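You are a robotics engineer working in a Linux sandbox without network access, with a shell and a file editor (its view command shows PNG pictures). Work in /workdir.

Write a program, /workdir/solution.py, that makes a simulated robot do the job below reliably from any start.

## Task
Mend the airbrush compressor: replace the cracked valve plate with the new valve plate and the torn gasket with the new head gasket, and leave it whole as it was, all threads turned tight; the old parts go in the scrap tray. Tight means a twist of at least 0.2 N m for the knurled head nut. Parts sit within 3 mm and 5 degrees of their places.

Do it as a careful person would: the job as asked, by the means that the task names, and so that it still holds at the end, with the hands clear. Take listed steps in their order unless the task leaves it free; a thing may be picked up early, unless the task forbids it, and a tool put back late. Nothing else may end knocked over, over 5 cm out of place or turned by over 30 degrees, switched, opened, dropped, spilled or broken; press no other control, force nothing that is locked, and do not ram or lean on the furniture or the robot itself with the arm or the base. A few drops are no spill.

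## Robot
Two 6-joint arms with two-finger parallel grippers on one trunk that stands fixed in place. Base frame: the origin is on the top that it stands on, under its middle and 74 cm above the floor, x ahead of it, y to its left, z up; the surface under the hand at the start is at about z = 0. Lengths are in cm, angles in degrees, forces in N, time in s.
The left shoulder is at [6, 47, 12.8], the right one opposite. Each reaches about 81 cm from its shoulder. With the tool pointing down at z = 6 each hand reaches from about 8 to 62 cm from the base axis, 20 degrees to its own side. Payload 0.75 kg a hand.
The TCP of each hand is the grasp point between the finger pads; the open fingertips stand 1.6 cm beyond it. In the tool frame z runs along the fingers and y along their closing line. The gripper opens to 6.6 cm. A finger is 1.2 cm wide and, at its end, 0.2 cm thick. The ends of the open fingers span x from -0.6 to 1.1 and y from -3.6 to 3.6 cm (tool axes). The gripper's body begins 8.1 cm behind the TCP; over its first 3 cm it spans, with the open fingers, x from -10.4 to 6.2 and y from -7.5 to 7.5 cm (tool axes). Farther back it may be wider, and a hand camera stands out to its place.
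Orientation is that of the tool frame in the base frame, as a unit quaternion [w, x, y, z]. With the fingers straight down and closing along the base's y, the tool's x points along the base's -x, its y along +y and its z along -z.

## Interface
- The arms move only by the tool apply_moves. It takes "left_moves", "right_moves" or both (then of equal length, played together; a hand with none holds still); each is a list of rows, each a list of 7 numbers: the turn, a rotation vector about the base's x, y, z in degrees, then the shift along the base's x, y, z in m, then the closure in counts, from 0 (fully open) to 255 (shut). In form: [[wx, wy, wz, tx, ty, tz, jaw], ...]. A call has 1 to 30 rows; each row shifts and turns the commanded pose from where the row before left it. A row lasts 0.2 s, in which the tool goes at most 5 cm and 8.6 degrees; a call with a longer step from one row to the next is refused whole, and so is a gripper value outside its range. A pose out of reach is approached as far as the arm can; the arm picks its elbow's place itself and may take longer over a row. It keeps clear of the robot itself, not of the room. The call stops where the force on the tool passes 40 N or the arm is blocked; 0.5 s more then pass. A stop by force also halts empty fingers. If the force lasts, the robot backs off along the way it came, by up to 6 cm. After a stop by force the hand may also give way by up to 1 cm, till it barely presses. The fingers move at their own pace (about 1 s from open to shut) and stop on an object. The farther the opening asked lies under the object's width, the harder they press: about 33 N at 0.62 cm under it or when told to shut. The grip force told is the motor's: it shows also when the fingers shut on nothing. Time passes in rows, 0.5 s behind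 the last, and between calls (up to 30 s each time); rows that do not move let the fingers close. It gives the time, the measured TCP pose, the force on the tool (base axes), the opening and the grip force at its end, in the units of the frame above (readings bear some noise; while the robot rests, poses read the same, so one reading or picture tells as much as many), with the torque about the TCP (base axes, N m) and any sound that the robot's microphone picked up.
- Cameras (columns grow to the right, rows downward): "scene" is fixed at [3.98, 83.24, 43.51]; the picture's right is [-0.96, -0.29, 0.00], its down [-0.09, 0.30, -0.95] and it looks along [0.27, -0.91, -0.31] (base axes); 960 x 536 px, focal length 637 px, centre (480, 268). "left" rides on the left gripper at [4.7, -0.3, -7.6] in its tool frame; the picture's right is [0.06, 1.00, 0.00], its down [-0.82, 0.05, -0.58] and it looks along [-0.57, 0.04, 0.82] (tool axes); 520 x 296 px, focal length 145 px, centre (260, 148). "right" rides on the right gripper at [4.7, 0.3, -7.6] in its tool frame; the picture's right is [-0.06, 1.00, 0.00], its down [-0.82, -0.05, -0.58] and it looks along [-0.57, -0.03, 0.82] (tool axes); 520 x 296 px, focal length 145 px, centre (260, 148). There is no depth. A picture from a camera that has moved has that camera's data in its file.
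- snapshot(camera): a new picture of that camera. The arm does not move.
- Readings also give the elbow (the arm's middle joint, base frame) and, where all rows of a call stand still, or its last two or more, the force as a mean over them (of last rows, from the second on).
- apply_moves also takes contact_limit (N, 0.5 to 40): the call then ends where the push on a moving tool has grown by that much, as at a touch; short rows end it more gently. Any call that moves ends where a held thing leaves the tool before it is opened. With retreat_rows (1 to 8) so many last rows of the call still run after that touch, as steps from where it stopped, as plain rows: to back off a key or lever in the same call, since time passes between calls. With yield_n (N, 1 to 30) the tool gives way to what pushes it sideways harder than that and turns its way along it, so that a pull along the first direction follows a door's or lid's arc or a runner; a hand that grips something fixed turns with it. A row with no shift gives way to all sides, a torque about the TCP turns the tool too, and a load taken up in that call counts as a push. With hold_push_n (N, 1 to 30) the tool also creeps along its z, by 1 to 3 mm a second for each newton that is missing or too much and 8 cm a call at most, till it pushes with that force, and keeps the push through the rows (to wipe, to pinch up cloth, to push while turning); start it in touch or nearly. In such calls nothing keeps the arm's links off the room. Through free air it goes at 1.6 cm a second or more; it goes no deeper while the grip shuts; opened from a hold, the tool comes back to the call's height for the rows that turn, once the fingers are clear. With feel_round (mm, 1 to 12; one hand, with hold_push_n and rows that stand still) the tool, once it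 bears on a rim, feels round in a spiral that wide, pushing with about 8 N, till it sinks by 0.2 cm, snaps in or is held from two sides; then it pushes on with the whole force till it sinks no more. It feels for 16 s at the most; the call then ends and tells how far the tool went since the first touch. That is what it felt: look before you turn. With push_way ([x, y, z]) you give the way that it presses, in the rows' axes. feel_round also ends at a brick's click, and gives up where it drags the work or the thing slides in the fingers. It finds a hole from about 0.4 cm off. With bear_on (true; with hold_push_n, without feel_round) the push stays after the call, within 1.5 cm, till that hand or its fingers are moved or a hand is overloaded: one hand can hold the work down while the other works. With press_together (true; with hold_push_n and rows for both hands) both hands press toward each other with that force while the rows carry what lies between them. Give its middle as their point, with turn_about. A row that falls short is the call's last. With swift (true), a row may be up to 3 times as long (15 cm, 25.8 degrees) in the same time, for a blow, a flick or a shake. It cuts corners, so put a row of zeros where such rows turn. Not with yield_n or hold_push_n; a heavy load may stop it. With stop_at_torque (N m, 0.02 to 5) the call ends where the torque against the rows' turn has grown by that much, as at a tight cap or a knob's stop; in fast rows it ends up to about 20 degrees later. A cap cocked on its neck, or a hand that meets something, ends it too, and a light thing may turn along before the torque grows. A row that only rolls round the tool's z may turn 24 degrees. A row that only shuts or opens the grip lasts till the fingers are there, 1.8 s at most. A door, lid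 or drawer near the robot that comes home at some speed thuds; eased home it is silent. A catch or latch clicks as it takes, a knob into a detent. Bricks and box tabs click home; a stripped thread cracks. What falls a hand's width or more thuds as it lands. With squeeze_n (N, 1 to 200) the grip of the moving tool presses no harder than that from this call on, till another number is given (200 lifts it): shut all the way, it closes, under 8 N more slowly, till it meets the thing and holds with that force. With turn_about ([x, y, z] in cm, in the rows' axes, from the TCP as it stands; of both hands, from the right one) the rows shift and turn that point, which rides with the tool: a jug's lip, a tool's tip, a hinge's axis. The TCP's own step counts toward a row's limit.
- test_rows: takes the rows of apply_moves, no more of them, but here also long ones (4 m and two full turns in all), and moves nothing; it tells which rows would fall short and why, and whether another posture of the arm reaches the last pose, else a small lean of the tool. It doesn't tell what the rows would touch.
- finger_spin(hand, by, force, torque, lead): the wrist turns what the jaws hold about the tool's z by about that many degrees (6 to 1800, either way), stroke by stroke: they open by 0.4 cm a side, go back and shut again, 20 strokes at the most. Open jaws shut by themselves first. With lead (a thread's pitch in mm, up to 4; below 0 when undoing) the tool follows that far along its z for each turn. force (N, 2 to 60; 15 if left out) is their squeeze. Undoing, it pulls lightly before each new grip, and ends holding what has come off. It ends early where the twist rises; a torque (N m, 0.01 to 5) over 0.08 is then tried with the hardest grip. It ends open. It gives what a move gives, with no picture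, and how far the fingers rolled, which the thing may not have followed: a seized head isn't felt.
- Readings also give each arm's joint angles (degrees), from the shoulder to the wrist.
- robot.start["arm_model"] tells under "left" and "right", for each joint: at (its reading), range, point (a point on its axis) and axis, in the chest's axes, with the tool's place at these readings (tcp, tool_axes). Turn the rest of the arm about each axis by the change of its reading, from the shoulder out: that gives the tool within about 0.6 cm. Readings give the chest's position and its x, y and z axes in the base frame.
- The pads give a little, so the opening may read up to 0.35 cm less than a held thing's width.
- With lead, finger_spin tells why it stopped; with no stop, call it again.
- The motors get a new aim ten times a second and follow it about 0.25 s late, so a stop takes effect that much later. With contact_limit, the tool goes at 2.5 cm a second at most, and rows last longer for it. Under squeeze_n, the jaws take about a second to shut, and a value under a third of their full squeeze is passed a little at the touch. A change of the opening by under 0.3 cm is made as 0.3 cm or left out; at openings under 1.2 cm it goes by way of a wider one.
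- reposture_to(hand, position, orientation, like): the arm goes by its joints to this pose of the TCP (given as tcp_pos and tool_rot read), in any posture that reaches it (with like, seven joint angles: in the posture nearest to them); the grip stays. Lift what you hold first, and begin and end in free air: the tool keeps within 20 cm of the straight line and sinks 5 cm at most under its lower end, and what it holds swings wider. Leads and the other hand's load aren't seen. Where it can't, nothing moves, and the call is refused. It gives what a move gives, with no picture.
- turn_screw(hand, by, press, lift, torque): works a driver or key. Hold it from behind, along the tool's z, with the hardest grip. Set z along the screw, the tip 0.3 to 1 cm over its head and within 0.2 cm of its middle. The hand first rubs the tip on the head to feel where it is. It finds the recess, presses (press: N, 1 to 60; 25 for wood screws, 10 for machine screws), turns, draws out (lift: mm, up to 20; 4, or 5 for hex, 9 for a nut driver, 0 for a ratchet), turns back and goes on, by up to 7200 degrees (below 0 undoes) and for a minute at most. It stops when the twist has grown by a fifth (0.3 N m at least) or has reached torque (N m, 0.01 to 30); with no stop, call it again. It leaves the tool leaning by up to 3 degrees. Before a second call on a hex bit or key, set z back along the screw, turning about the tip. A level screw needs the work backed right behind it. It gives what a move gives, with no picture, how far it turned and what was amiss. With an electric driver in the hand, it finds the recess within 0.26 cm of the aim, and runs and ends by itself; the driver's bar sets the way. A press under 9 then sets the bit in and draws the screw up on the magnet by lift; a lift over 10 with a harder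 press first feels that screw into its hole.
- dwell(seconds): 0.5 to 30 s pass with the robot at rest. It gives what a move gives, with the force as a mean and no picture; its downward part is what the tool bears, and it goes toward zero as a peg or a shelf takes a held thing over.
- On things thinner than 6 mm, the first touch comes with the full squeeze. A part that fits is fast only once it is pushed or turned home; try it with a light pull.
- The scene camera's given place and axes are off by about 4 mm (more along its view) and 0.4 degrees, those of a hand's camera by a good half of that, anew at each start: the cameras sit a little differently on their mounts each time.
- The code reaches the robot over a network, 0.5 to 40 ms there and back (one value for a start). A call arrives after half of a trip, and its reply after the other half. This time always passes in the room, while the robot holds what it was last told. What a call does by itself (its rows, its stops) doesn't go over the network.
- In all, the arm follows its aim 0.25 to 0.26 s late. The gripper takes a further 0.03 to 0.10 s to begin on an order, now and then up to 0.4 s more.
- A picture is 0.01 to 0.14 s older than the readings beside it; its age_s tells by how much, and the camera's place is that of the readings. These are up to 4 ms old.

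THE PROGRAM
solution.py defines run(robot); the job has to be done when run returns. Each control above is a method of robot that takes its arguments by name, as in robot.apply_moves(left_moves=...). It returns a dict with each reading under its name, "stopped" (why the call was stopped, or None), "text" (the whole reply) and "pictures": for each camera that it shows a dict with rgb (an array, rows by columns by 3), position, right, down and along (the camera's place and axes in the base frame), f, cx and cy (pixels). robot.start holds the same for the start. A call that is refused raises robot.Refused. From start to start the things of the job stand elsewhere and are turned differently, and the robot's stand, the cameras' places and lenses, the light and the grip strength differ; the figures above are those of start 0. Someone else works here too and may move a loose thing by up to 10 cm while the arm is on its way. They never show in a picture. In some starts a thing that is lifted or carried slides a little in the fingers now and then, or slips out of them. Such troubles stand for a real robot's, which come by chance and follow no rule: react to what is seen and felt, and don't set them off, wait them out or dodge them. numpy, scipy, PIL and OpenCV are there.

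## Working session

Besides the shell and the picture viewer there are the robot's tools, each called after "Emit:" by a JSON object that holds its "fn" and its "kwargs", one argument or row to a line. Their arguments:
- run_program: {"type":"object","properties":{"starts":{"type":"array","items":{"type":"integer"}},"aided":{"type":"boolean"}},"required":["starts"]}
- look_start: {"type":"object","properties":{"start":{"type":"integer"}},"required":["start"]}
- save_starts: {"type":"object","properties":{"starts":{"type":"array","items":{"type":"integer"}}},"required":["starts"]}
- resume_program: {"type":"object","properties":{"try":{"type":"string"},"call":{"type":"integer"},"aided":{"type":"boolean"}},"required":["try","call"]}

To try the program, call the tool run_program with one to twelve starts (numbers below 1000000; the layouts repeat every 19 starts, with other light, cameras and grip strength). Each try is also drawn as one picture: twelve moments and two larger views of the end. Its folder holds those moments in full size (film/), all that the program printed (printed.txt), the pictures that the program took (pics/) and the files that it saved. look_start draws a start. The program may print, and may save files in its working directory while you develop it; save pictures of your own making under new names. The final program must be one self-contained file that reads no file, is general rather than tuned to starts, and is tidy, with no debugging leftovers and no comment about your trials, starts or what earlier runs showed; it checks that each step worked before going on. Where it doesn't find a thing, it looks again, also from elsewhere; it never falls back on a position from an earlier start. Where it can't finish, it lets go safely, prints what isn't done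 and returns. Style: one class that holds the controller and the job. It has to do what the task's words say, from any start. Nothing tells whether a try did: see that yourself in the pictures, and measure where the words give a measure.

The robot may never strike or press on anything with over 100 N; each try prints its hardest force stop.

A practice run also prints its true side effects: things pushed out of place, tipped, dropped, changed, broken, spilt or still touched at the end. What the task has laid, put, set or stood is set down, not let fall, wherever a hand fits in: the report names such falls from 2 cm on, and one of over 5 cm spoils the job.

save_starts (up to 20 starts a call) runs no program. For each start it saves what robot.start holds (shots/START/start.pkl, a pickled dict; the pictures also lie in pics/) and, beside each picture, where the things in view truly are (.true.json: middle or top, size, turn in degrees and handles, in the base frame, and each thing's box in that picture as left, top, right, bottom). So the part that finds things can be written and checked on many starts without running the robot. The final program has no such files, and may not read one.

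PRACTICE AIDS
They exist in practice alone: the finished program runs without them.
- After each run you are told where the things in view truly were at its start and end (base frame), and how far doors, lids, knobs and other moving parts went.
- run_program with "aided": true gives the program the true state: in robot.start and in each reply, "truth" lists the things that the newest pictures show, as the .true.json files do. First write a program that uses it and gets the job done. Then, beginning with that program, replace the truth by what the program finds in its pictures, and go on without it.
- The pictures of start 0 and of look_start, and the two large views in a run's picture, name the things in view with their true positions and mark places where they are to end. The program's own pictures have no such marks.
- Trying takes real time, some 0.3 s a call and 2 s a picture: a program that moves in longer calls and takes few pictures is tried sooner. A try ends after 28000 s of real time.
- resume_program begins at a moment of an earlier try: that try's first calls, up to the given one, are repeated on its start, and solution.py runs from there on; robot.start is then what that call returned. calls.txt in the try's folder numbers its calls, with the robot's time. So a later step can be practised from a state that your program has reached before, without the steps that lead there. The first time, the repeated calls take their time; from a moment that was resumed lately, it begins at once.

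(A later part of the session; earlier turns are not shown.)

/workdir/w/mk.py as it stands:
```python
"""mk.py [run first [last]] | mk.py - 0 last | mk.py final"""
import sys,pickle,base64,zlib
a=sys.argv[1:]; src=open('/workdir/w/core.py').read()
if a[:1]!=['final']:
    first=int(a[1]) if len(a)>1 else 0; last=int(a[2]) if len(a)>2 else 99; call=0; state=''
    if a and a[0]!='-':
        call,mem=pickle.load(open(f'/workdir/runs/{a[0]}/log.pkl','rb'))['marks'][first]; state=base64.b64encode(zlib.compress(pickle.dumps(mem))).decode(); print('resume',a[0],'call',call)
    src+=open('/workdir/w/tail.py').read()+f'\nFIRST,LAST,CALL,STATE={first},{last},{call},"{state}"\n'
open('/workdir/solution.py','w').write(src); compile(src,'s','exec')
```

```bash
cd /workdir/w; wc -l core.py tail.py mk.py; ls /workdir/runs | tail -5; sed -n 1,330p core.py
```

```text
 1308 core.py
   87 tail.py
    9 mk.py
 1404 total
020_start15
020_start18
020_start4
020_start7
020_start9
"""Mends the airbrush compressor: fits the new valve plate and head gasket and scraps the old ones.

Everything is found in the hand cameras' pictures by fitting shape models to colour edges. Each
sight of the compressor also refines the arms' joint offsets and the cameras' mounts.
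Lengths are in cm and angles in degrees; a pose is a 4 x 4 matrix. A part's frame lies in the
middle of its underside, the compressor's on the table under its head, with x along the studs' line.
"""
from collections import namedtuple

import cv2
import numpy as np
from numpy.linalg import inv, norm
from scipy.spatial.transform import Rotation

HANDS = ('left', 'right')
JOINTS = [0, 1, 3, 4, 5, 6]                 # the readings that belong to real joints
SHOULDER = {'left': np.array([6, 47, 12.8]), 'right': np.array([6, -47, 12.8])}
REACH, WRIST, FINGERTIP, OPEN = 59.5, 20., 1.6, 6.6
DOWN = np.diag([-1., 1, -1, 1])             # the tool pointing down, its camera looking along x

STUD, STUD_TIP = 3.1, 19.                   # the studs' distance from the middle, and their height
THREAD, PITCH = .6, .1                      # how far a nut is screwed down, and how far by each turn
MARGIN = 1.3                                # room round the hand where it lays a part down
LIMITS = (16, .2), (28, .2), (40, -1.5)     # steepest lean and least room for picking up, the gentlest first
TOUCH = 8.5                                 # N of upward force beyond all friction
TIGHT = .31                                 # N m that the nuts are given, beyond the wrist's friction

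# Where a part's holes are tried, one after the other, relative to where the studs are seen.
PROBES = [(0, 0)] * 2 + [(radius * np.cos(angle), radius * np.sin(angle)) for radius, count in ((.15, 4), (.28, 8))
                         for angle in np.arange(count) * 2 * np.pi / count]

# seat: height on the compressor; along: place on the studs' line; spare: left below the fingertips
Part = namedtuple('Part', 'length width height colour seat along spare', defaults=(0, 0, 0))
PARTS = {
    'cracked plate': Part(8.8, 5., .8, 'soot', 11.8),
    'valve plate': Part(8.8, 5., .8, 'metal', 11.8),
    'torn gasket': Part(9.4, 5.8, .5, 'rust', 12.6, 0, -.15),
    'head gasket': Part(9.4, 5.8, .5, 'green', 12.6, 0, -.15),
    'cylinder head': Part(8.8, 5.2, 2.2, 'metal', 13.1, 0, .5),
    'head cover': Part(9.2, 5.6, 1., 'dark', 15.3, 0, .1),
    'first sleeve': Part(1.6, 1.6, 1.2, 'grey', 16.3, -STUD, .2),
    'second sleeve': Part(1.6, 1.6, 1.2, 'grey', 16.3, STUD, .2),
    'first nut': Part(2.6, 2.6, 1.3, 'brass', 17.5, -STUD, .15),
    'second nut': Part(2.6, 2.6, 1.3, 'brass', 17.5, STUD, .15),
    'scrap tray': Part(19., 15., 2.5, 'red'),
}
SPARES = ('valve plate', 'head gasket')
SCRAP = ('torn gasket', 'cracked plate')
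COVERS = ('head cover', 'cylinder head')
SLEEVES = ('first sleeve', 'second sleeve')
NUTS = ('first nut', 'second nut')

# log red/green and its spread, log blue/green and its spread, range of log brightness over the table's
COLOURS = {
    'table': (-.21, .06, -.15, .06, -.9, .35), 'dark': (0, .07, .01, .07, -3, -.45),
    'metal': (0, .06, 0, .06, -.6, .6), 'grey': (0, .06, 0, .06, -1.1, .6),
    'black': (0, .2, 0, .2, -4, -1.5), 'blue': (-.42, .2, .4, .16, -1.6, 0),
    'brass': (.22, .12, -1.1, .4, -1, .5), 'green': (-.75, .2, -.4, .1, -.5, .5),
    'rust': (.4, .1, -.22, .08, -1.3, -.3), 'soot': (.17, .08, -.17, .08, -1.2, -.25),
    'red': (.9, .25, -.05, .1, -1.5, 0),
}
# Shapes of unknown colour: a 'hole' has edges, a 'mirror' only backs those of others, a 'mask' hides them.
SHADES = [*COLOURS, 'hole', 'mirror', 'mask']
TABLE, MIRROR, MASK = (SHADES.index(shade) for shade in ('table', 'mirror', 'mask'))
MATCH, SURE = .36, .7                       # share of a model's edges borne out: at least, and beyond doubt

CELL = .5
GRID = np.stack(np.meshgrid(np.arange(0, 47, CELL), np.arange(-46, 46, CELL), [0.]), -1)[:, :, 0]


def pose(place=(0, 0, 0), turn=(0, 0, 0)):
    """The pose with that place and rotation vector."""
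    matrix = np.eye(4)
    matrix[:3, :3] = cv2.Rodrigues(np.radians(np.asarray(turn, float)))[0]
    matrix[:3, 3] = place
    return matrix


def flat(x, y, yaw=0, z=0):
    return pose((x, y, z), (0, 0, yaw))


def raised(matrix, by):
    return pose((0, 0, by)) @ matrix


def turn_of(matrix):
    return Rotation.from_matrix(matrix[:3, :3]).as_rotvec(degrees=True)


def twist_of(matrix):
    return np.r_[matrix[:3, 3], turn_of(matrix)]


def bearing(vector):
    return np.degrees(np.arctan2(vector[1], vector[0]))


def tilt_of(matrix):
    return np.degrees(np.arccos(np.clip(matrix[2, 2], -1, 1)))


def wrap(angle, span=360):
    return (angle + span / 2) % span - span / 2


def moved(matrix, points):
    return np.asarray(points) @ matrix[:3, :3].T + matrix[:3, 3]


def lattice(xs, ys, zs):
    return np.array([[x, y, z] for x in xs for y in ys for z in zs], float)


def box(x0, x1, y0, y1, z0, z1, rounding=0):
    """The corners of a box."""
    corners = lattice((x0 + rounding, x1 - rounding), (y0 + rounding, y1 - rounding), (z0 + rounding, z1 - rounding))
    if not rounding:
        return corners
    ways = np.array([[i, j, 3 - i - j] for i in range(4) for j in range(4 - i)], float)
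    ways *= rounding / norm(ways, axis=1, keepdims=True)
    return (corners[:, None] + lattice(*[(-1, 1)] * 3)[:, None] * ways).reshape(-1, 3)


def rod(axis, a, b, radius, low, high, low_rounding=0, high_rounding=0):
    """The corners of a cylinder along 'x', 'y' or 'z' whose other two coordinates are a and b."""
    around = np.linspace(0, 2 * np.pi, 32, endpoint=False)
    rings = []
    for end, way, rounding in ((low, 1, low_rounding), (high, -1, high_rounding)):
        for angle in np.radians([0, 30, 60, 90] if rounding else [0]):
            r, level = radius - rounding * (1 - np.sin(angle)), end + way * rounding * (1 - np.cos(angle))
            rings.append(np.c_[a + r * np.cos(around), b + r * np.sin(around), np.full(32, level)])
    return np.vstack(rings)[:, {'x': [2, 0, 1], 'y': [0, 2, 1], 'z': [0, 1, 2]}[axis]]


# A shape is a convex body: (corners, shade, layer). Higher layers hide lower ones.
BODY = [
    (box(-7.43, -4.59, -6.04, 6.04, 1.4, 1.61), 'dark', 3),
    (box(10.68, 13.52, -6.04, 6.04, 1.4, 1.61), 'dark', 3),
    (rod('x', 0, 5.93, 2.06, -14.3, -11.23, .3, .3), 'metal', 9),
    (rod('x', 0, 5.93, 3.98, -10.28, -4.62, .55), 'dark', 9),
    (box(-4.57, 4.3, -4.17, 4.17, 1.78, 9.88, .61), 'blue', 9),
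    (rod('x', 0, 5.93, 4.46, 4.4, 11.59), 'blue', 9),
    (rod('x', 0, 5.93, 4.59, 11.59, 14.23, 0, .66), 'dark', 9),
    (box(7.87, 10.63, -7.53, -4.77, 6.15, 8.41), 'metal', 9),
    (rod('z', 9.25, -6.15, 1.05, 8.41, 10.05), 'dark', 9),
    (rod('y', 9.25, 7.38, 1.66, -9.03, -7.57), 'dark', 9),
    (rod('z', 0, 0, 2.6, 9.6, 11.4), 'mask', 11),
]


class Mender:
    """The controller and the job.

    A LookupError means that a thing is not where it was taken to be, and the step is begun anew;
    a RuntimeError ends the job.
    """

    def __init__(self, robot):
        self.robot = robot
        self.reading = robot.start
        self.links = {hand: self.arm_links(hand) for hand in HANDS}
        self.aim = {hand: self.read_pose(hand) for hand in HANDS}      # the commanded poses
        self.jaw = {hand: 0 for hand in HANDS}
        # For each arm six joint offsets and its camera's shift and turn; then the compressor's x, y and yaw.
        self.state = np.zeros(27)
        self.spread = np.diag(np.r_[([2.5] * 6 + [.3] * 6) * 2, 50, 50, 90] ** 2)
        self.located = False
        # What bears each thing (the table, the compressor, the tray or a hand), and the thing's pose in that frame.
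        self.things = {name: ('compressor', self.seat(name)) for name in SCRAP + COVERS + SLEEVES + NUTS}
        self.lost = []                                                 # things whose place is in doubt
        self.wound = {name: 0 for name in NUTS}                        # degrees that each nut has been run down
        self.free = np.zeros(GRID.shape[:2], bool)                     # where the table was last seen bare

    # ---------------------------------------------------------------- where things are

    @staticmethod
    def is_round(name):
        return name in SLEEVES + NUTS

    @staticmethod
    def seat(name):
        return pose((PARTS[name].along, 0, PARTS[name].seat))

    def frame(self, bearer):
        if bearer in HANDS:
            return self.tool(bearer)
        return np.eye(4) if bearer == 'table' else self.where(bearer)

    def where(self, name):
        if name == 'compressor':
            return flat(*self.state[24:])
        bearer, place = self.things[name]
        return self.frame(bearer) @ place

    def note(self, name, bearer, place):
        self.things[name] = (bearer, inv(self.frame(bearer)) @ place)

    def borne_by(self, bearer):
        return [name for name in self.things if self.things[name][0] == bearer]

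    def missed(self, name, how):
        """Notes that a thing has to be looked for, and returns the error to raise."""
        if name not in self.lost:
            self.lost.append(name)
        return LookupError(f'the {name} {how}')

    # ---------------------------------------------------------------- the arms' geometry

    def arm_links(self, hand):
        model, chest = self.reading['arm_model'][hand], np.array(self.reading['chest position'])
        axes = np.array(model['axis'], float)[JOINTS]
        tool = pose(np.array(model['tcp']) + chest, turn_of(np.array(model['tool_axes']).T))
        return (np.array(model['at'])[JOINTS], np.array(model['point'])[JOINTS] + chest,
                axes / norm(axes, axis=1, keepdims=True), tool)

    def forward(self, hand, joints):
        """The tool's pose at these joint angles, and how it shifts and turns by a degree of each joint."""
        zero, points, axes, tool = self.links[hand]
        chain, pivots, ways = np.eye(4), [], []
        for angle, point, axis in zip(joints - zero, points, axes):
            pivots.append(moved(chain, point))
            ways.append(chain[:3, :3] @ axis)
            chain = chain @ pose(point, axis * angle) @ pose(-point)
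        chain = chain @ tool
        return chain, np.c_[np.radians(np.cross(ways, chain[:3, 3] - pivots)), ways].T

    def inverse(self, hand, goal, joints):
        """The joint angles for a tool pose, from angles nearby."""
        for _ in range(4):
            now, slopes = self.forward(hand, joints)
            miss = np.r_[goal[:3, 3] - now[:3, 3], turn_of(goal @ inv(now))]
            joints = joints + np.clip(np.linalg.solve(slopes.T @ slopes + 1e-4 * np.eye(6), slopes.T @ miss), -20, 20)
        return joints

    def displacement(self, hand, joints, by):
        """How the hand is displaced when its joints stand by that much off these angles."""
        return self.forward(hand, joints + by)[0] @ inv(self.forward(hand, joints)[0])

    @staticmethod
    def share(hand):
        """The entries of the state that hold an arm's errors."""
        return np.arange(12) + 12 * HANDS.index(hand)

    def joints(self, hand):
        return np.array(self.reading[hand + '_joint angles'], float)[JOINTS]

    def read_pose(self, hand):
        w, x, y, z = self.reading[hand + '_tool_rot']
        return pose(self.reading[hand + '_tcp_pos'], Rotation.from_quat([x, y, z, w]).as_rotvec(degrees=True))

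    def tool(self, hand):
        """Where the tool truly is."""
        return self.displacement(hand, self.joints(hand), self.state[self.share(hand)[:6]]) @ self.read_pose(hand)

    def camera(self, picture, state=None):
        """Where the camera truly was."""
        errors = (self.state if state is None else state)[self.share(picture['hand'])]
        return (self.displacement(picture['hand'], picture['joints'], errors[:6]) @ picture['pose']
                @ pose(errors[6:9], errors[9:]))

    def learn(self, picture, seen, weights):
        """Refines the state by a sight of the compressor (a Kalman filter). False if the sight cannot be right."""
        noise = 2 * inv(weights + 1e-4 * np.eye(6)) + np.diag([.015] * 3 + [.06] * 3) ** 2
        used = np.r_[self.share(picture['hand']), 24:27]

        def miss(state):
            return twist_of(inv(seen) @ inv(self.camera(picture, state)) @ flat(*state[24:]))

        for shifted in ((.01, .01, .03), (5, 5, 15)):
            spread, state = self.spread.copy(), self.state
            spread[used, used] += np.r_[[.07] * 6, [0] * 6, shifted] ** 2
            for _ in range(4):
                base, slopes = miss(state), np.zeros((6, 27))
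                for index in used:
                    slopes[:, index] = (miss(state + .01 * np.eye(27)[index]) - base) / .01
                surprise = -base - slopes @ (self.state - state)
                trust = inv(slopes @ spread @ slopes.T + noise)
                gain = spread @ slopes.T @ trust
                state = self.state + gain @ surprise
            if surprise @ trust @ surprise < 45:
                spread -= gain @ slopes @ spread
                self.state, self.spread = state, (spread + spread.T) / 2
                return True
        return False

    # ---------------------------------------------------------------- shape models

    def part_shapes(self, name):
        part = PARTS[name]
        x, y, z = part.length / 2, part.width / 2, part.height
        if name == 'scrap tray':
            return [(box(-x, x, -y, y, 0, z), part.colour, .1)]
        if name in NUTS:
            shapes = [(rod('z', 0, 0, 1.28, 0, z, .1, .1), part.colour, z)]
        elif name in SLEEVES:
            shapes = [(rod('z', 0, 0, .812, 0, z), 'mirror', z), (rod('z', 0, 0, .812, z, z), part.colour, z + .01)]
        else:
            marks = [(rod('z', along, 0, .38, z, z), 'hole') for along in (-STUD, STUD)]
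            if name.endswith('gasket'):
                marks.append((rod('z', 0, 0, 1.66, z, z), 'hole'))
            if name.endswith('plate'):
                marks += [(box(-1.2, 1.2, side - .33, side + .33, z, z), 'blue' if name in SPARES else 'dark')
                          for side in (-.77, .77)]
            return [(box(-x, x, -y, y, 0, z), part.colour, z)] + [(*mark, z + .01) for mark in marks]
        if name not in self.borne_by('compressor'):
            shapes.append((rod('z', 0, 0, .32, z, z), 'black', z + .02))
        return shapes

    def compressor_shapes(self, without=None):
        fitted = self.borne_by('compressor')
        top = {name: self.things[name][1][2, 3] + PARTS[name].height for name in fitted}
        uppermost = max((name for name in fitted if not self.is_round(name)), key=top.get, default=None)
        shapes = BODY + [(box(-4.12, 4.12, -2.21, 2.21, 11.4, 11.8), 'mask' if fitted else 'metal', 11.8)]
        if not fitted:
            shapes.append((rod('z', 0, 0, 1.64, 11.8, 11.8), 'soot', 11.81))
        for name in fitted:
            if name != without:
                place, bare = self.things[name][1], self.is_round(name) or name == uppermost
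                shapes += [(moved(place, corners), shade if bare else 'mask', layer + place[2, 3])
                           for corners, shade, layer in self.part_shapes(name)]
        for along in (-STUD, STUD):
            foot = max([11.8] + [top[name] for name in fitted if PARTS[name].along in (0, along)])
            if foot < 17.2:
                shapes.append((rod('z', along, 0, .22, foot, 17.2), 'mask', 17.2))
            if foot < STUD_TIP - .1:
                shapes.append((rod('z', along, 0, .29, max(foot, 17.2), STUD_TIP, 0, .1), 'metal', STUD_TIP))
        return shapes

    @staticmethod
```

```bash
cd /workdir/w; sed -n 330,700p core.py
```

```text
    @staticmethod
    def finger_shapes(opening):
        finger = np.array([[-.7, 0, 1.7], [1.2, 0, 1.7], [-.7, .4, 1.7], [1.2, .4, 1.7], [-1.3, -.1, -5],
                           [2, -.1, -5], [-1.3, 4, -4], [2.2, 4, -3.2], [2.2, 9, -4.6]]) + [0, opening / 2, 0]
        return [(corners, 'mask', 99) for corners in (finger, finger * [1, -1, 1], box(-6, 2, -9, 9, -7, -5.5))]

    def scenery(self, picture, without=None):
        """All that is known to be there but the one thing, as shapes in the camera's frame."""
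        groups = [(self.where(name), self.part_shapes(name)) for name in self.things
                  if name != without and self.things[name][0] != 'compressor']
        if self.located and without != 'compressor':
            groups.append((self.where('compressor'), self.compressor_shapes(without)))
        camera = self.camera(picture)
        groups.append((camera @ inv(self.mount(picture)), self.finger_shapes(picture['opening'])))
        return [(moved(inv(camera) @ place, corners), shade, layer + place[2, 3])
                for place, shapes in groups for corners, shade, layer in shapes]

    def mount(self, picture):
        """The camera's pose in the tool's frame."""
        errors = self.state[self.share(picture['hand'])]
        return picture['mount'] @ pose(errors[6:9], errors[9:])

    # ---------------------------------------------------------------- pictures

    def look(self, hand):
        """Takes a picture with a hand's camera."""
        picture = self.develop(hand, self.robot.snapshot(camera=hand)['pictures'][hand])
        if self.located:
            self.chart(picture)
        return picture

    def develop(self, hand, shot):
        """Rates each pixel for each shade, with the table's colour as the white balance."""
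        logs = np.log(cv2.GaussianBlur(shot['rgb'].astype('f4'), (0, 0), .6) + 8)
        tints = np.stack([logs[..., 0] - logs[..., 1], logs[..., 2] - logs[..., 1], logs[..., 1]], -1)
        table = tints[((tints > [-.4, -.33, 4.4]) & (tints < [-.1, -.03, 6])).all(-1)]
        if len(table) > 2000:
            tints += [-.21, -.15, 0] - np.median(table, 0)
        else:
            tints -= [0, 0, 5.17]
        red, blue, light = np.moveaxis(tints, -1, 0)
        likeness = []
        for mid_red, red_spread, mid_blue, blue_spread, darkest, lightest in COLOURS.values():
            distance = (((red - mid_red) / red_spread) ** 2 + ((blue - mid_blue) / blue_spread) ** 2
                        + ((light - np.clip(light, darkest, lightest)) / .15) ** 2)
            likeness.append(1 / (1 + (distance / 5) ** 2))
        likeness += [np.zeros_like(light)] * (len(SHADES) - len(COLOURS))
        place = pose(shot['position'], turn_of(np.stack([shot['right'], shot['down'], shot['along']], 1)))
        return dict(hand=hand, joints=self.joints(hand), pose=place, mount=inv(self.read_pose(hand)) @ place,
                    opening=self.reading[hand + '_grip_width'], rgb=shot['rgb'].astype('f4'),
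                    likeness=np.stack(likeness, -1), focal=shot['f'], centre=np.array([shot['cx'], shot['cy']]) - .5)

    @staticmethod
    def project(picture, points):
        return points[..., :2] / np.maximum(points[..., 2:], .3) * picture['focal'] + picture['centre']

    @staticmethod
    def sample(image, pixels, blend=cv2.INTER_LINEAR):
        pixels = pixels.astype('f4')
        return cv2.remap(image, pixels[..., 0], pixels[..., 1], blend)

    def paint(self, picture, shapes):
        """Which shape shows at each half pixel (-1 for none), each shape's outline, and its rank from the back."""
        canvas = np.full(2 * np.array(picture['rgb'].shape[:2]), -1, np.int32)
        order = sorted(range(len(shapes)), key=lambda k: (shapes[k][2], -norm(shapes[k][0].mean(0))))
        outlines = {}
        for k in order:
            corners = shapes[k][0]
            if corners[:, 2].max() > .5:
                pixels = self.project(picture, corners)
                hull = cv2.convexHull(pixels.astype('f4'), returnPoints=False)[:, 0]
                cv2.fillConvexPoly(canvas, np.round(pixels[hull] * 32 + 8).astype('i4'), k, shift=4)
                outlines[k] = corners[hull], pixels[hull]
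        return canvas, outlines, np.r_[np.argsort(order), -1]

    def hidden(self, picture, shapes, border):
        """The pixels that these shapes hide, with a border."""
        covered = (self.paint(picture, shapes)[0][::2, ::2] >= 0).astype('u1')
        return cv2.dilate(covered, np.ones((2 * border + 1,) * 2, 'u1'))

    def edges(self, picture, model, seen, others):
        """Samples along the model's visible edges: points, pixels, outward normals, inner and outer shade."""
        shapes = [(moved(seen, corners), shade, layer) for corners, shade, layer in model] + others
        shades = np.array([SHADES.index(shape[1]) for shape in shapes] + [TABLE])
        canvas, outlines, rank = self.paint(picture, shapes)
        samples = [np.zeros((0, 8))]
        for k, (corners, pixels) in outlines.items():
            sides = np.roll(pixels, -1, 0) - pixels
            lengths = norm(sides, axis=1)
            ends = np.r_[0, np.cumsum(lengths)]
            if k >= len(model) or shades[k] >= MIRROR or corners[:, 2].min() < .5 or ends[-1] < 15:
                continue
            count = max(12, int(ends[-1] / 3))
            along = (np.arange(count) + .5) * ends[-1] / count
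            side = np.searchsorted(ends, along) - 1
            part = ((along - ends[side]) / lengths[side])[:, None]
            first, second = corners[side], np.roll(corners, -1, 0)[side]
            deep = part * first[:, 2:] / (part * first[:, 2:] + (1 - part) * second[:, 2:])
            samples.append(np.c_[first + deep * (second - first), pixels[side] + part * sides[side],
                                 sides[side, ::-1] * [1, -1] / lengths[side, None], np.full(count, k)])
        samples = np.vstack(samples)
        samples = samples[((samples[:, 3:5] > 3) & (samples[:, 3:5] < np.array(canvas.shape[::-1]) / 2 - 4)).all(1)]
        points, pixels, normals, owner = samples[:, :3], samples[:, 3:5], samples[:, 5:7], samples[:, 7].astype(int)
        inner, outer = (canvas[tuple(np.round((pixels + step * normals) * 2 + .5).astype(int).T[::-1])]
                        for step in (-1, 1.5))
        shown = ((inner == owner) & (rank[outer] < rank[owner])
                 & (shades[outer] != shades[owner]) & (shades[outer] != MASK))
        return moved(inv(seen), points[shown]), pixels[shown], normals[shown], shades[owner[shown]], shades[outer[shown]]

    @staticmethod
    def agreement(picture, pixels, normals, inner, outer, gap=2.):
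        """How well the colours on both sides of edges are those expected, from 0 to 1."""
        likeness = picture['likeness']
        last = np.array(likeness.shape[1::-1]) - 1
        within, beyond = (np.moveaxis(np.clip(np.round(pixels + step * normals).astype(int), 0, last), -1, 0)[::-1]
                          for step in (-gap, gap))
        return (.6 * np.maximum(likeness[(*within, inner)] - likeness[(*beyond, inner)], 0)
                + .4 * np.maximum(likeness[(*beyond, outer)] - likeness[(*within, outer)], 0))

    def slide(self, picture, model, seen, others, span):
        """Shifts a model across the picture to where it agrees best. Returns the agreement and the new pose."""
        _, pixels, normals, inner, outer = self.edges(picture, model, seen, others)
        if len(pixels) < 10:
            return 0, seen
        shifts = lattice(range(-span, span + 1, 2), range(-span, span + 1, 2), [0])[:, :2]
        scores = self.agreement(picture, pixels + shifts[:, None], normals, inner, outer, 2.5).mean(1)
        old, new = (np.r_[pixels.mean(0) + shift - picture['centre'], picture['focal']]
                    for shift in (0, shifts[scores.argmax()]))
        return scores.max(), pose(turn=np.degrees(np.cross(old, new) / norm(old) / norm(new))) @ seen

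    def trace(self, picture, pixels, normals, inner, outer, span):
        """The best real edge across each expected one, and its weight."""
        steps = np.arange(-span - 1.5, span + 1.51, .25)
        line = pixels[:, None] + steps[:, None] * normals[:, None]
        aside = .8 * normals[:, None, ::-1] * [1, -1]
        colours = sum(self.sample(picture['rgb'], line + k * aside, cv2.INTER_CUBIC) for k in (-1, 0, 1)) / 3
        contrast, steps, line = norm(colours[:, 8:] - colours[:, :-8], axis=2), steps[4:-4], line[:, 4:-4]
        peak = np.zeros_like(contrast)
        peak[:, 1:-1] = (contrast[:, 1:-1] >= contrast[:, 2:]) & (contrast[:, 1:-1] > contrast[:, :-2])
        merit = peak * np.minimum(contrast / 40, 1) * (
            self.agreement(picture, line, normals[:, None], inner[:, None], outer[:, None]) + .1)
        best, rows = (merit * np.exp(-.5 * (steps / span) ** 2)).argmax(1), np.arange(len(pixels))
        weight = np.minimum(1.6 * merit[rows, best], 1) * (contrast[rows, best] > 12)
        light = np.maximum(colours, 0) ** 2.2           # the lens blurs light, so edges lie where that changes most
        contrast = norm(light[:, 8:] - light[:, :-8], axis=2)
        best = np.clip((contrast * (abs(np.arange(len(steps)) - best[:, None]) <= 1)).argmax(1), 1, len(steps) - 2)
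        before, at, after = (contrast[rows, best + k] for k in (-1, 0, 1))
        offset = steps[best] + .25 * np.clip(.5 * (before - after) / np.minimum(before - 2 * at + after, -1e-6), -1, 1)
        return pixels + offset[:, None] * normals, weight

    def fit(self, picture, model, seen, others, expected, leeway):
        """Fits a model to the picture's edges. Returns the match, its pose in the camera and that pose's weights."""
        prior = np.diag(1 / np.square(leeway))
        scale = picture['focal'] / norm(seen[:3, 3])
        for span in (np.clip(.7 * scale, 6, 10), 5, 3, 2, 1.5, 1.5):
            points, pixels, normals, inner, outer = self.edges(picture, model, seen, others)
            if len(points) < 10:
                return 0, seen, None
            found, merit = self.trace(picture, pixels, normals, inner, outer, span)
            for _ in range(3):
                now = moved(seen, points)
                miss = ((self.project(picture, now) - found) * normals).sum(1)
                slopes = np.c_[normals, -(normals * now[:, :2]).sum(1) / now[:, 2]] * picture['focal'] / now[:, 2:]
                slopes = slopes @ seen[:3, :3]
                slopes = np.c_[slopes, np.radians(np.cross(points, slopes))]
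                weight = merit / (1 + (miss / max(.3 * span, .06 * scale)) ** 2)
                weights = slopes.T @ (slopes * weight[:, None])
                step = -np.linalg.solve(weights + prior,
                                        slopes.T @ (weight * miss) + prior @ twist_of(inv(expected) @ seen))
                seen = seen @ pose(step[:3], step[3:])
        return weight.sum() / (len(weight) + 4), seen, weights

    def leeway(self, name):
        """How far a thing's shift and turn may be off what is expected, along its own axes."""
        if name == 'compressor':
            return 2, 2, 2, 3, 3, 8
        if name == 'scrap tray':
            return 3, 3, .2, .2, .2, 10
        bearer = self.things[name][0]
        if not self.is_round(name):
            return (1, .15, .5, 1, 6, 1.5) if bearer in HANDS else (2, 2, 1, 1.5, 1.5, 10)
        # A picture tells little of the height of so small a part.
        return (.5, .15, .01, .2, .2, .2) if bearer in HANDS else (2, 2, .1 if bearer == 'table' else .01, .2, .2, .2)

    def best_fit(self, picture, name, guesses, span):
        """The best fit of a thing near any of these poses."""
        if not guesses:
            return 0, None, None
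        camera, others = self.camera(picture), self.scenery(picture, name)
        if name == 'compressor':
            model = self.compressor_shapes()
        else:
            model = [(corners, shade, layer + guesses[0][2, 3]) for corners, shade, layer in self.part_shapes(name)]
        guesses = [inv(camera) @ guess for guess in guesses]
        best = self.fit(picture, model, guesses[0], others, guesses[0], self.leeway(name))
        for scales in ((1,), (.88, 1.1))[:1 if name == 'scrap tray' else 2]:
            if best[0] < SURE - .12 * (name == 'compressor'):
                starts = [(*self.slide(picture, model, pose(guess[:3, 3] * (scale - 1)) @ guess, others, span), guess)
                          for guess in guesses for scale in scales]
                for _, start, guess in sorted(starts, key=lambda start: -start[0])[:3]:
                    best = max(best, self.fit(picture, model, start, others, guess, self.leeway(name)),
                               key=lambda result: result[0])
        return best

    def sight(self, picture, name, span=10):
        """Fits a thing near where it is expected, and notes its pose if it is there. Returns the match, or 0."""
        guesses = [self.where(name)]
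        if name in self.borne_by(picture['hand']):      # it may have slid along the fingers
            guesses += [guesses[0] @ flat(share * PARTS[name].length, 0) for share in (-.22, -.11, .11, .22)]
        match, seen, weights = self.best_fit(picture, name, guesses, span)
        return match * (match > MATCH and self.accept(picture, name, seen, weights))

    def accept(self, picture, name, seen, weights):
        place = self.camera(picture) @ seen
        if name == 'scrap tray':
            place = flat(*place[:2, 3], bearing(place[:, 0]))
        if name != 'compressor':
            self.note(name, self.things[name][0], place)
            return True
        if not self.located:
            self.state[24:] = *place[:2, 3], bearing(place[:, 0])
        self.state[26] = bearing(place[:, 0]) + wrap(self.state[26] - bearing(place[:, 0]))
        learnt = self.learn(picture, seen, weights)
        self.located |= learnt
        return learnt

    def candidates(self, picture, name, marks, near, radius):
        """How fully the picture shows these marks (shade, height, x, length, width), and at which poses on the table."""
        camera = self.camera(picture)
        cover = [shape for shape in self.scenery(picture, name) if shape[1] != PARTS['scrap tray'].colour]
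        shown = (1 - self.hidden(picture, cover, 1)).astype('f4')
        cell = max(.2, marks[0][4] / 12)
        steps = np.arange(-radius, radius, cell)
        plane = np.stack(np.meshgrid(near[0] + steps, near[1] + steps, [0]), -1)[:, :, 0]
        yaws = np.arange(0, 360 if len(marks) > 1 else 180, 180 if self.is_round(name) else 10)
        scores = np.zeros((len(yaws), len(steps), len(steps)), 'f4')
        for shade, height, x, length, width in marks:
            pixels = self.project(picture, moved(inv(camera), plane + [0, 0, height]))
            visible = self.sample(shown, pixels)
            chart = self.sample(picture['likeness'][..., SHADES.index(shade)].astype('f4'), pixels) * visible
            half = int((abs(x) + np.hypot(length, width) / 2) / cell) + 5
            offsets = np.stack(np.meshgrid(*[np.arange(-half, half + 1) * cell] * 2), -1)
            for score, yaw in zip(scores, yaws):
                beyond = (abs(offsets @ flat(0, 0, yaw)[:2, :2] - [x, 0]) - [length / 2, width / 2]).max(-1)
                within, ring = beyond < -cell / 2, (beyond > cell) & (beyond < 4 * cell)
                for image, kernel in ((1.25 * chart - .25 * visible, within), (-chart, ring)):
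                    score += cv2.filter2D(image, -1, kernel / kernel.sum() / len(marks), borderType=cv2.BORDER_CONSTANT)
        score = scores.max(0) * (norm(plane[..., :2] - camera[:2, 3], axis=-1) < 1.6 * camera[2, 3])
        peaks = np.argwhere((score > .12) & (score == cv2.dilate(score, np.ones((13, 13), 'u1'))))
        peaks = sorted(map(tuple, peaks), key=lambda peak: -score[peak])[:4]
        return score.max(), [flat(*plane[peak][:2], yaws[scores[(..., *peak)].argmax()]) for peak in peaks]

    def search(self, pictures, name, near=(28, 0), radius=48, least=MATCH):
        """Looks for a thing anywhere on the table within that distance of a point, and notes its best match."""
        before = self.things.get(name)
        if name == 'compressor':
            marks = [('blue', 8, 8, 7, 8.5), ('dark', 8, -7.5, 5.5, 7.5), ('metal', 7, -12.8, 3, 4)]
            marks += [(PARTS[part].colour, PARTS[part].seat + PARTS[part].height, PARTS[part].along, *PARTS[part][:2])
                      for part in self.borne_by(name) if part in NUTS]
        else:
            marks = [(PARTS[name].colour, PARTS[name].height, 0, *PARTS[name][:2])]
            yaw = bearing(self.where(name if before else 'compressor')[:, 0])
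            alike = 90 if before and name == 'scrap tray' else 180      # of look-alike turns the least is taken
            self.things[name] = ('table', self.where(name) if before else np.eye(4))
        fits = []
        for picture in pictures:
            score, guesses = self.candidates(picture, name, marks, near, radius)
            if name == 'compressor':
                guesses = [guess @ flat(0, 0, turn) for guess in guesses for turn in (-16, -8, 0, 8, 16)]
            else:
                guesses = [flat(*guess[:2, 3], yaw + wrap(bearing(guess[:, 0]) - yaw, alike)) for guess in guesses]
            match, seen, weights = self.best_fit(picture, name, guesses, 14 if name == 'compressor' else 4)
            if match > least:
                fits.append((match * score, picture, name, seen, weights))
        if fits:
            return self.accept(*max(fits, key=lambda fit: fit[0])[1:])
        self.things.pop(name, None)
        if before:
            self.things[name] = before
        return False

    def chart(self, picture):
        """Notes where the picture shows bare table and where not."""
        camera = self.camera(picture)
        pixels = self.project(picture, moved(inv(camera), GRID))
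        shown = self.sample(1 - self.hidden(picture, self.scenery(picture), 5), pixels, cv2.INTER_NEAREST) > 0
        shown &= norm(GRID[..., :2] - camera[:2, 3], axis=-1) < 1.3 * camera[2, 3]
        bare = self.sample(cv2.medianBlur(picture['likeness'][..., TABLE].astype('f4'), 5), pixels) > .3
        self.free[shown] = bare[shown]

    # ---------------------------------------------------------------- moving

    def play(self, hand, poses, stride=8.4, **options):
        """Leads the commanded pose through these poses. Returns why the arm stopped, if it did."""
        aim, rows, aims = self.aim[hand], [], []
        for goal in poses:
            shift, turn = goal[:3, 3] - aim[:3, 3], turn_of(goal @ inv(aim))
            count = int(max(norm(shift) / 4.8, norm(turn) / stride)) + 1
            shift, turn = np.round(shift / count, 2), np.round(turn / count, 2)
            for _ in range(count):
                aim = pose(aim[:3, 3] + shift, turn) @ pose(-aim[:3, 3]) @ aim
                aims.append(aim)
                rows.append([*turn.tolist(), *(shift / 100).tolist(), self.jaw[hand]])
        stopped = None
        while rows and not stopped:
            self.reading = self.robot.apply_moves(**{hand + '_moves': rows[:30]}, **options)
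            stopped = self.reading['stopped']
            self.aim[hand] = self.command_for(hand, self.tool(hand), self.joints(hand)) if stopped else aims[:30][-1]
            rows, aims = rows[30:], aims[30:]
            for name in self.borne_by(hand):
                if not self.grips(hand, name):
                    self.note(name, 'table', self.where(name))
                    raise self.missed(name, 'has slipped out of the fingers')
        return stopped

    def grips(self, hand, name):
        return abs(self.reading[hand + '_grip_width'] - PARTS[name].width + .1) < .45

    def set_opening(self, hand, width):
        self.jaw[hand] = int(round(255 * np.clip(1 - width / OPEN, 0, 1)))

    def open_to(self, hand, width):
        self.set_opening(hand, width)
        self.play(hand, [self.aim[hand]])

    def shut(self, hand, name, squeeze=200):
        self.set_opening(hand, 0)
        self.play(hand, [self.aim[hand]], squeeze_n=squeeze)
        if not self.grips(hand, name):
            self.play(hand, [self.aim[hand]] * 3)
        if not self.grips(hand, name):
            raise LookupError(f'the fingers did not shut on the {name}')

    @staticmethod
    def arm_line(hand, tool):
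        """From the shoulder to the wrist."""
        return tool[:3, 3] - WRIST * tool[:3, 2] - SHOULDER[hand]

    def reachable(self, hand, tool):
        """The tool leant outward about its TCP as far as the arm needs to reach it."""
        for _ in range(60):
            line = self.arm_line(hand, tool)
            if norm(line) <= REACH + .1:
                break
            tool = pose(tool[:3, 3], .5 * np.cross(line, [0, 0, 1]) / norm(line[:2])) @ pose(-tool[:3, 3]) @ tool
        return tool

    @staticmethod
    def stance(hand, tool):
        """A tool pose as x, y, z, its lean about x and y, and its yaw off the arm's bearing."""
        lean = np.cross([0, 0, -1], tool[:3, 2])
        lean *= tilt_of(tool @ DOWN) / max(norm(lean), 1e-9)
        yaw = bearing((pose(turn=-lean) @ tool @ DOWN)[:, 0]) - bearing(tool[:3, 3] - SHOULDER[hand])
        return np.r_[tool[:3, 3], lean[:2], wrap(yaw)]

    @staticmethod
    def from_stance(hand, stance):
        yaw = stance[5] + bearing(np.subtract(stance[:3], SHOULDER[hand]))
        return pose(stance[:3], (*stance[3:5], 0)) @ flat(0, 0, yaw) @ DOWN

    def wrist_yaw(self, hand):
        """The last joint's angle, counter-clockwise from above."""
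        return self.joints(hand)[5] * (1 if hand == 'left' else -1)

    def obstacles(self, without=()):
        """Upright blocks: the way into their frame, their lower and upper x and y, and their top."""
        blocks = [(np.eye(4), (-5.5, -5.5), (5.5, 5.5), 9), (np.eye(4), (-20, -4), (2.5, 4), 18)]    # the trunk
        if self.located:
            frame = inv(self.where('compressor'))
            blocks += [(frame, (-4.8, -3), (4.8, 3), STUD_TIP + .1), (frame, (-14.4, -5), (14.4, 5), 10.6),
                       (frame, (7, -9.2), (11.5, 0), 10.2)]
```

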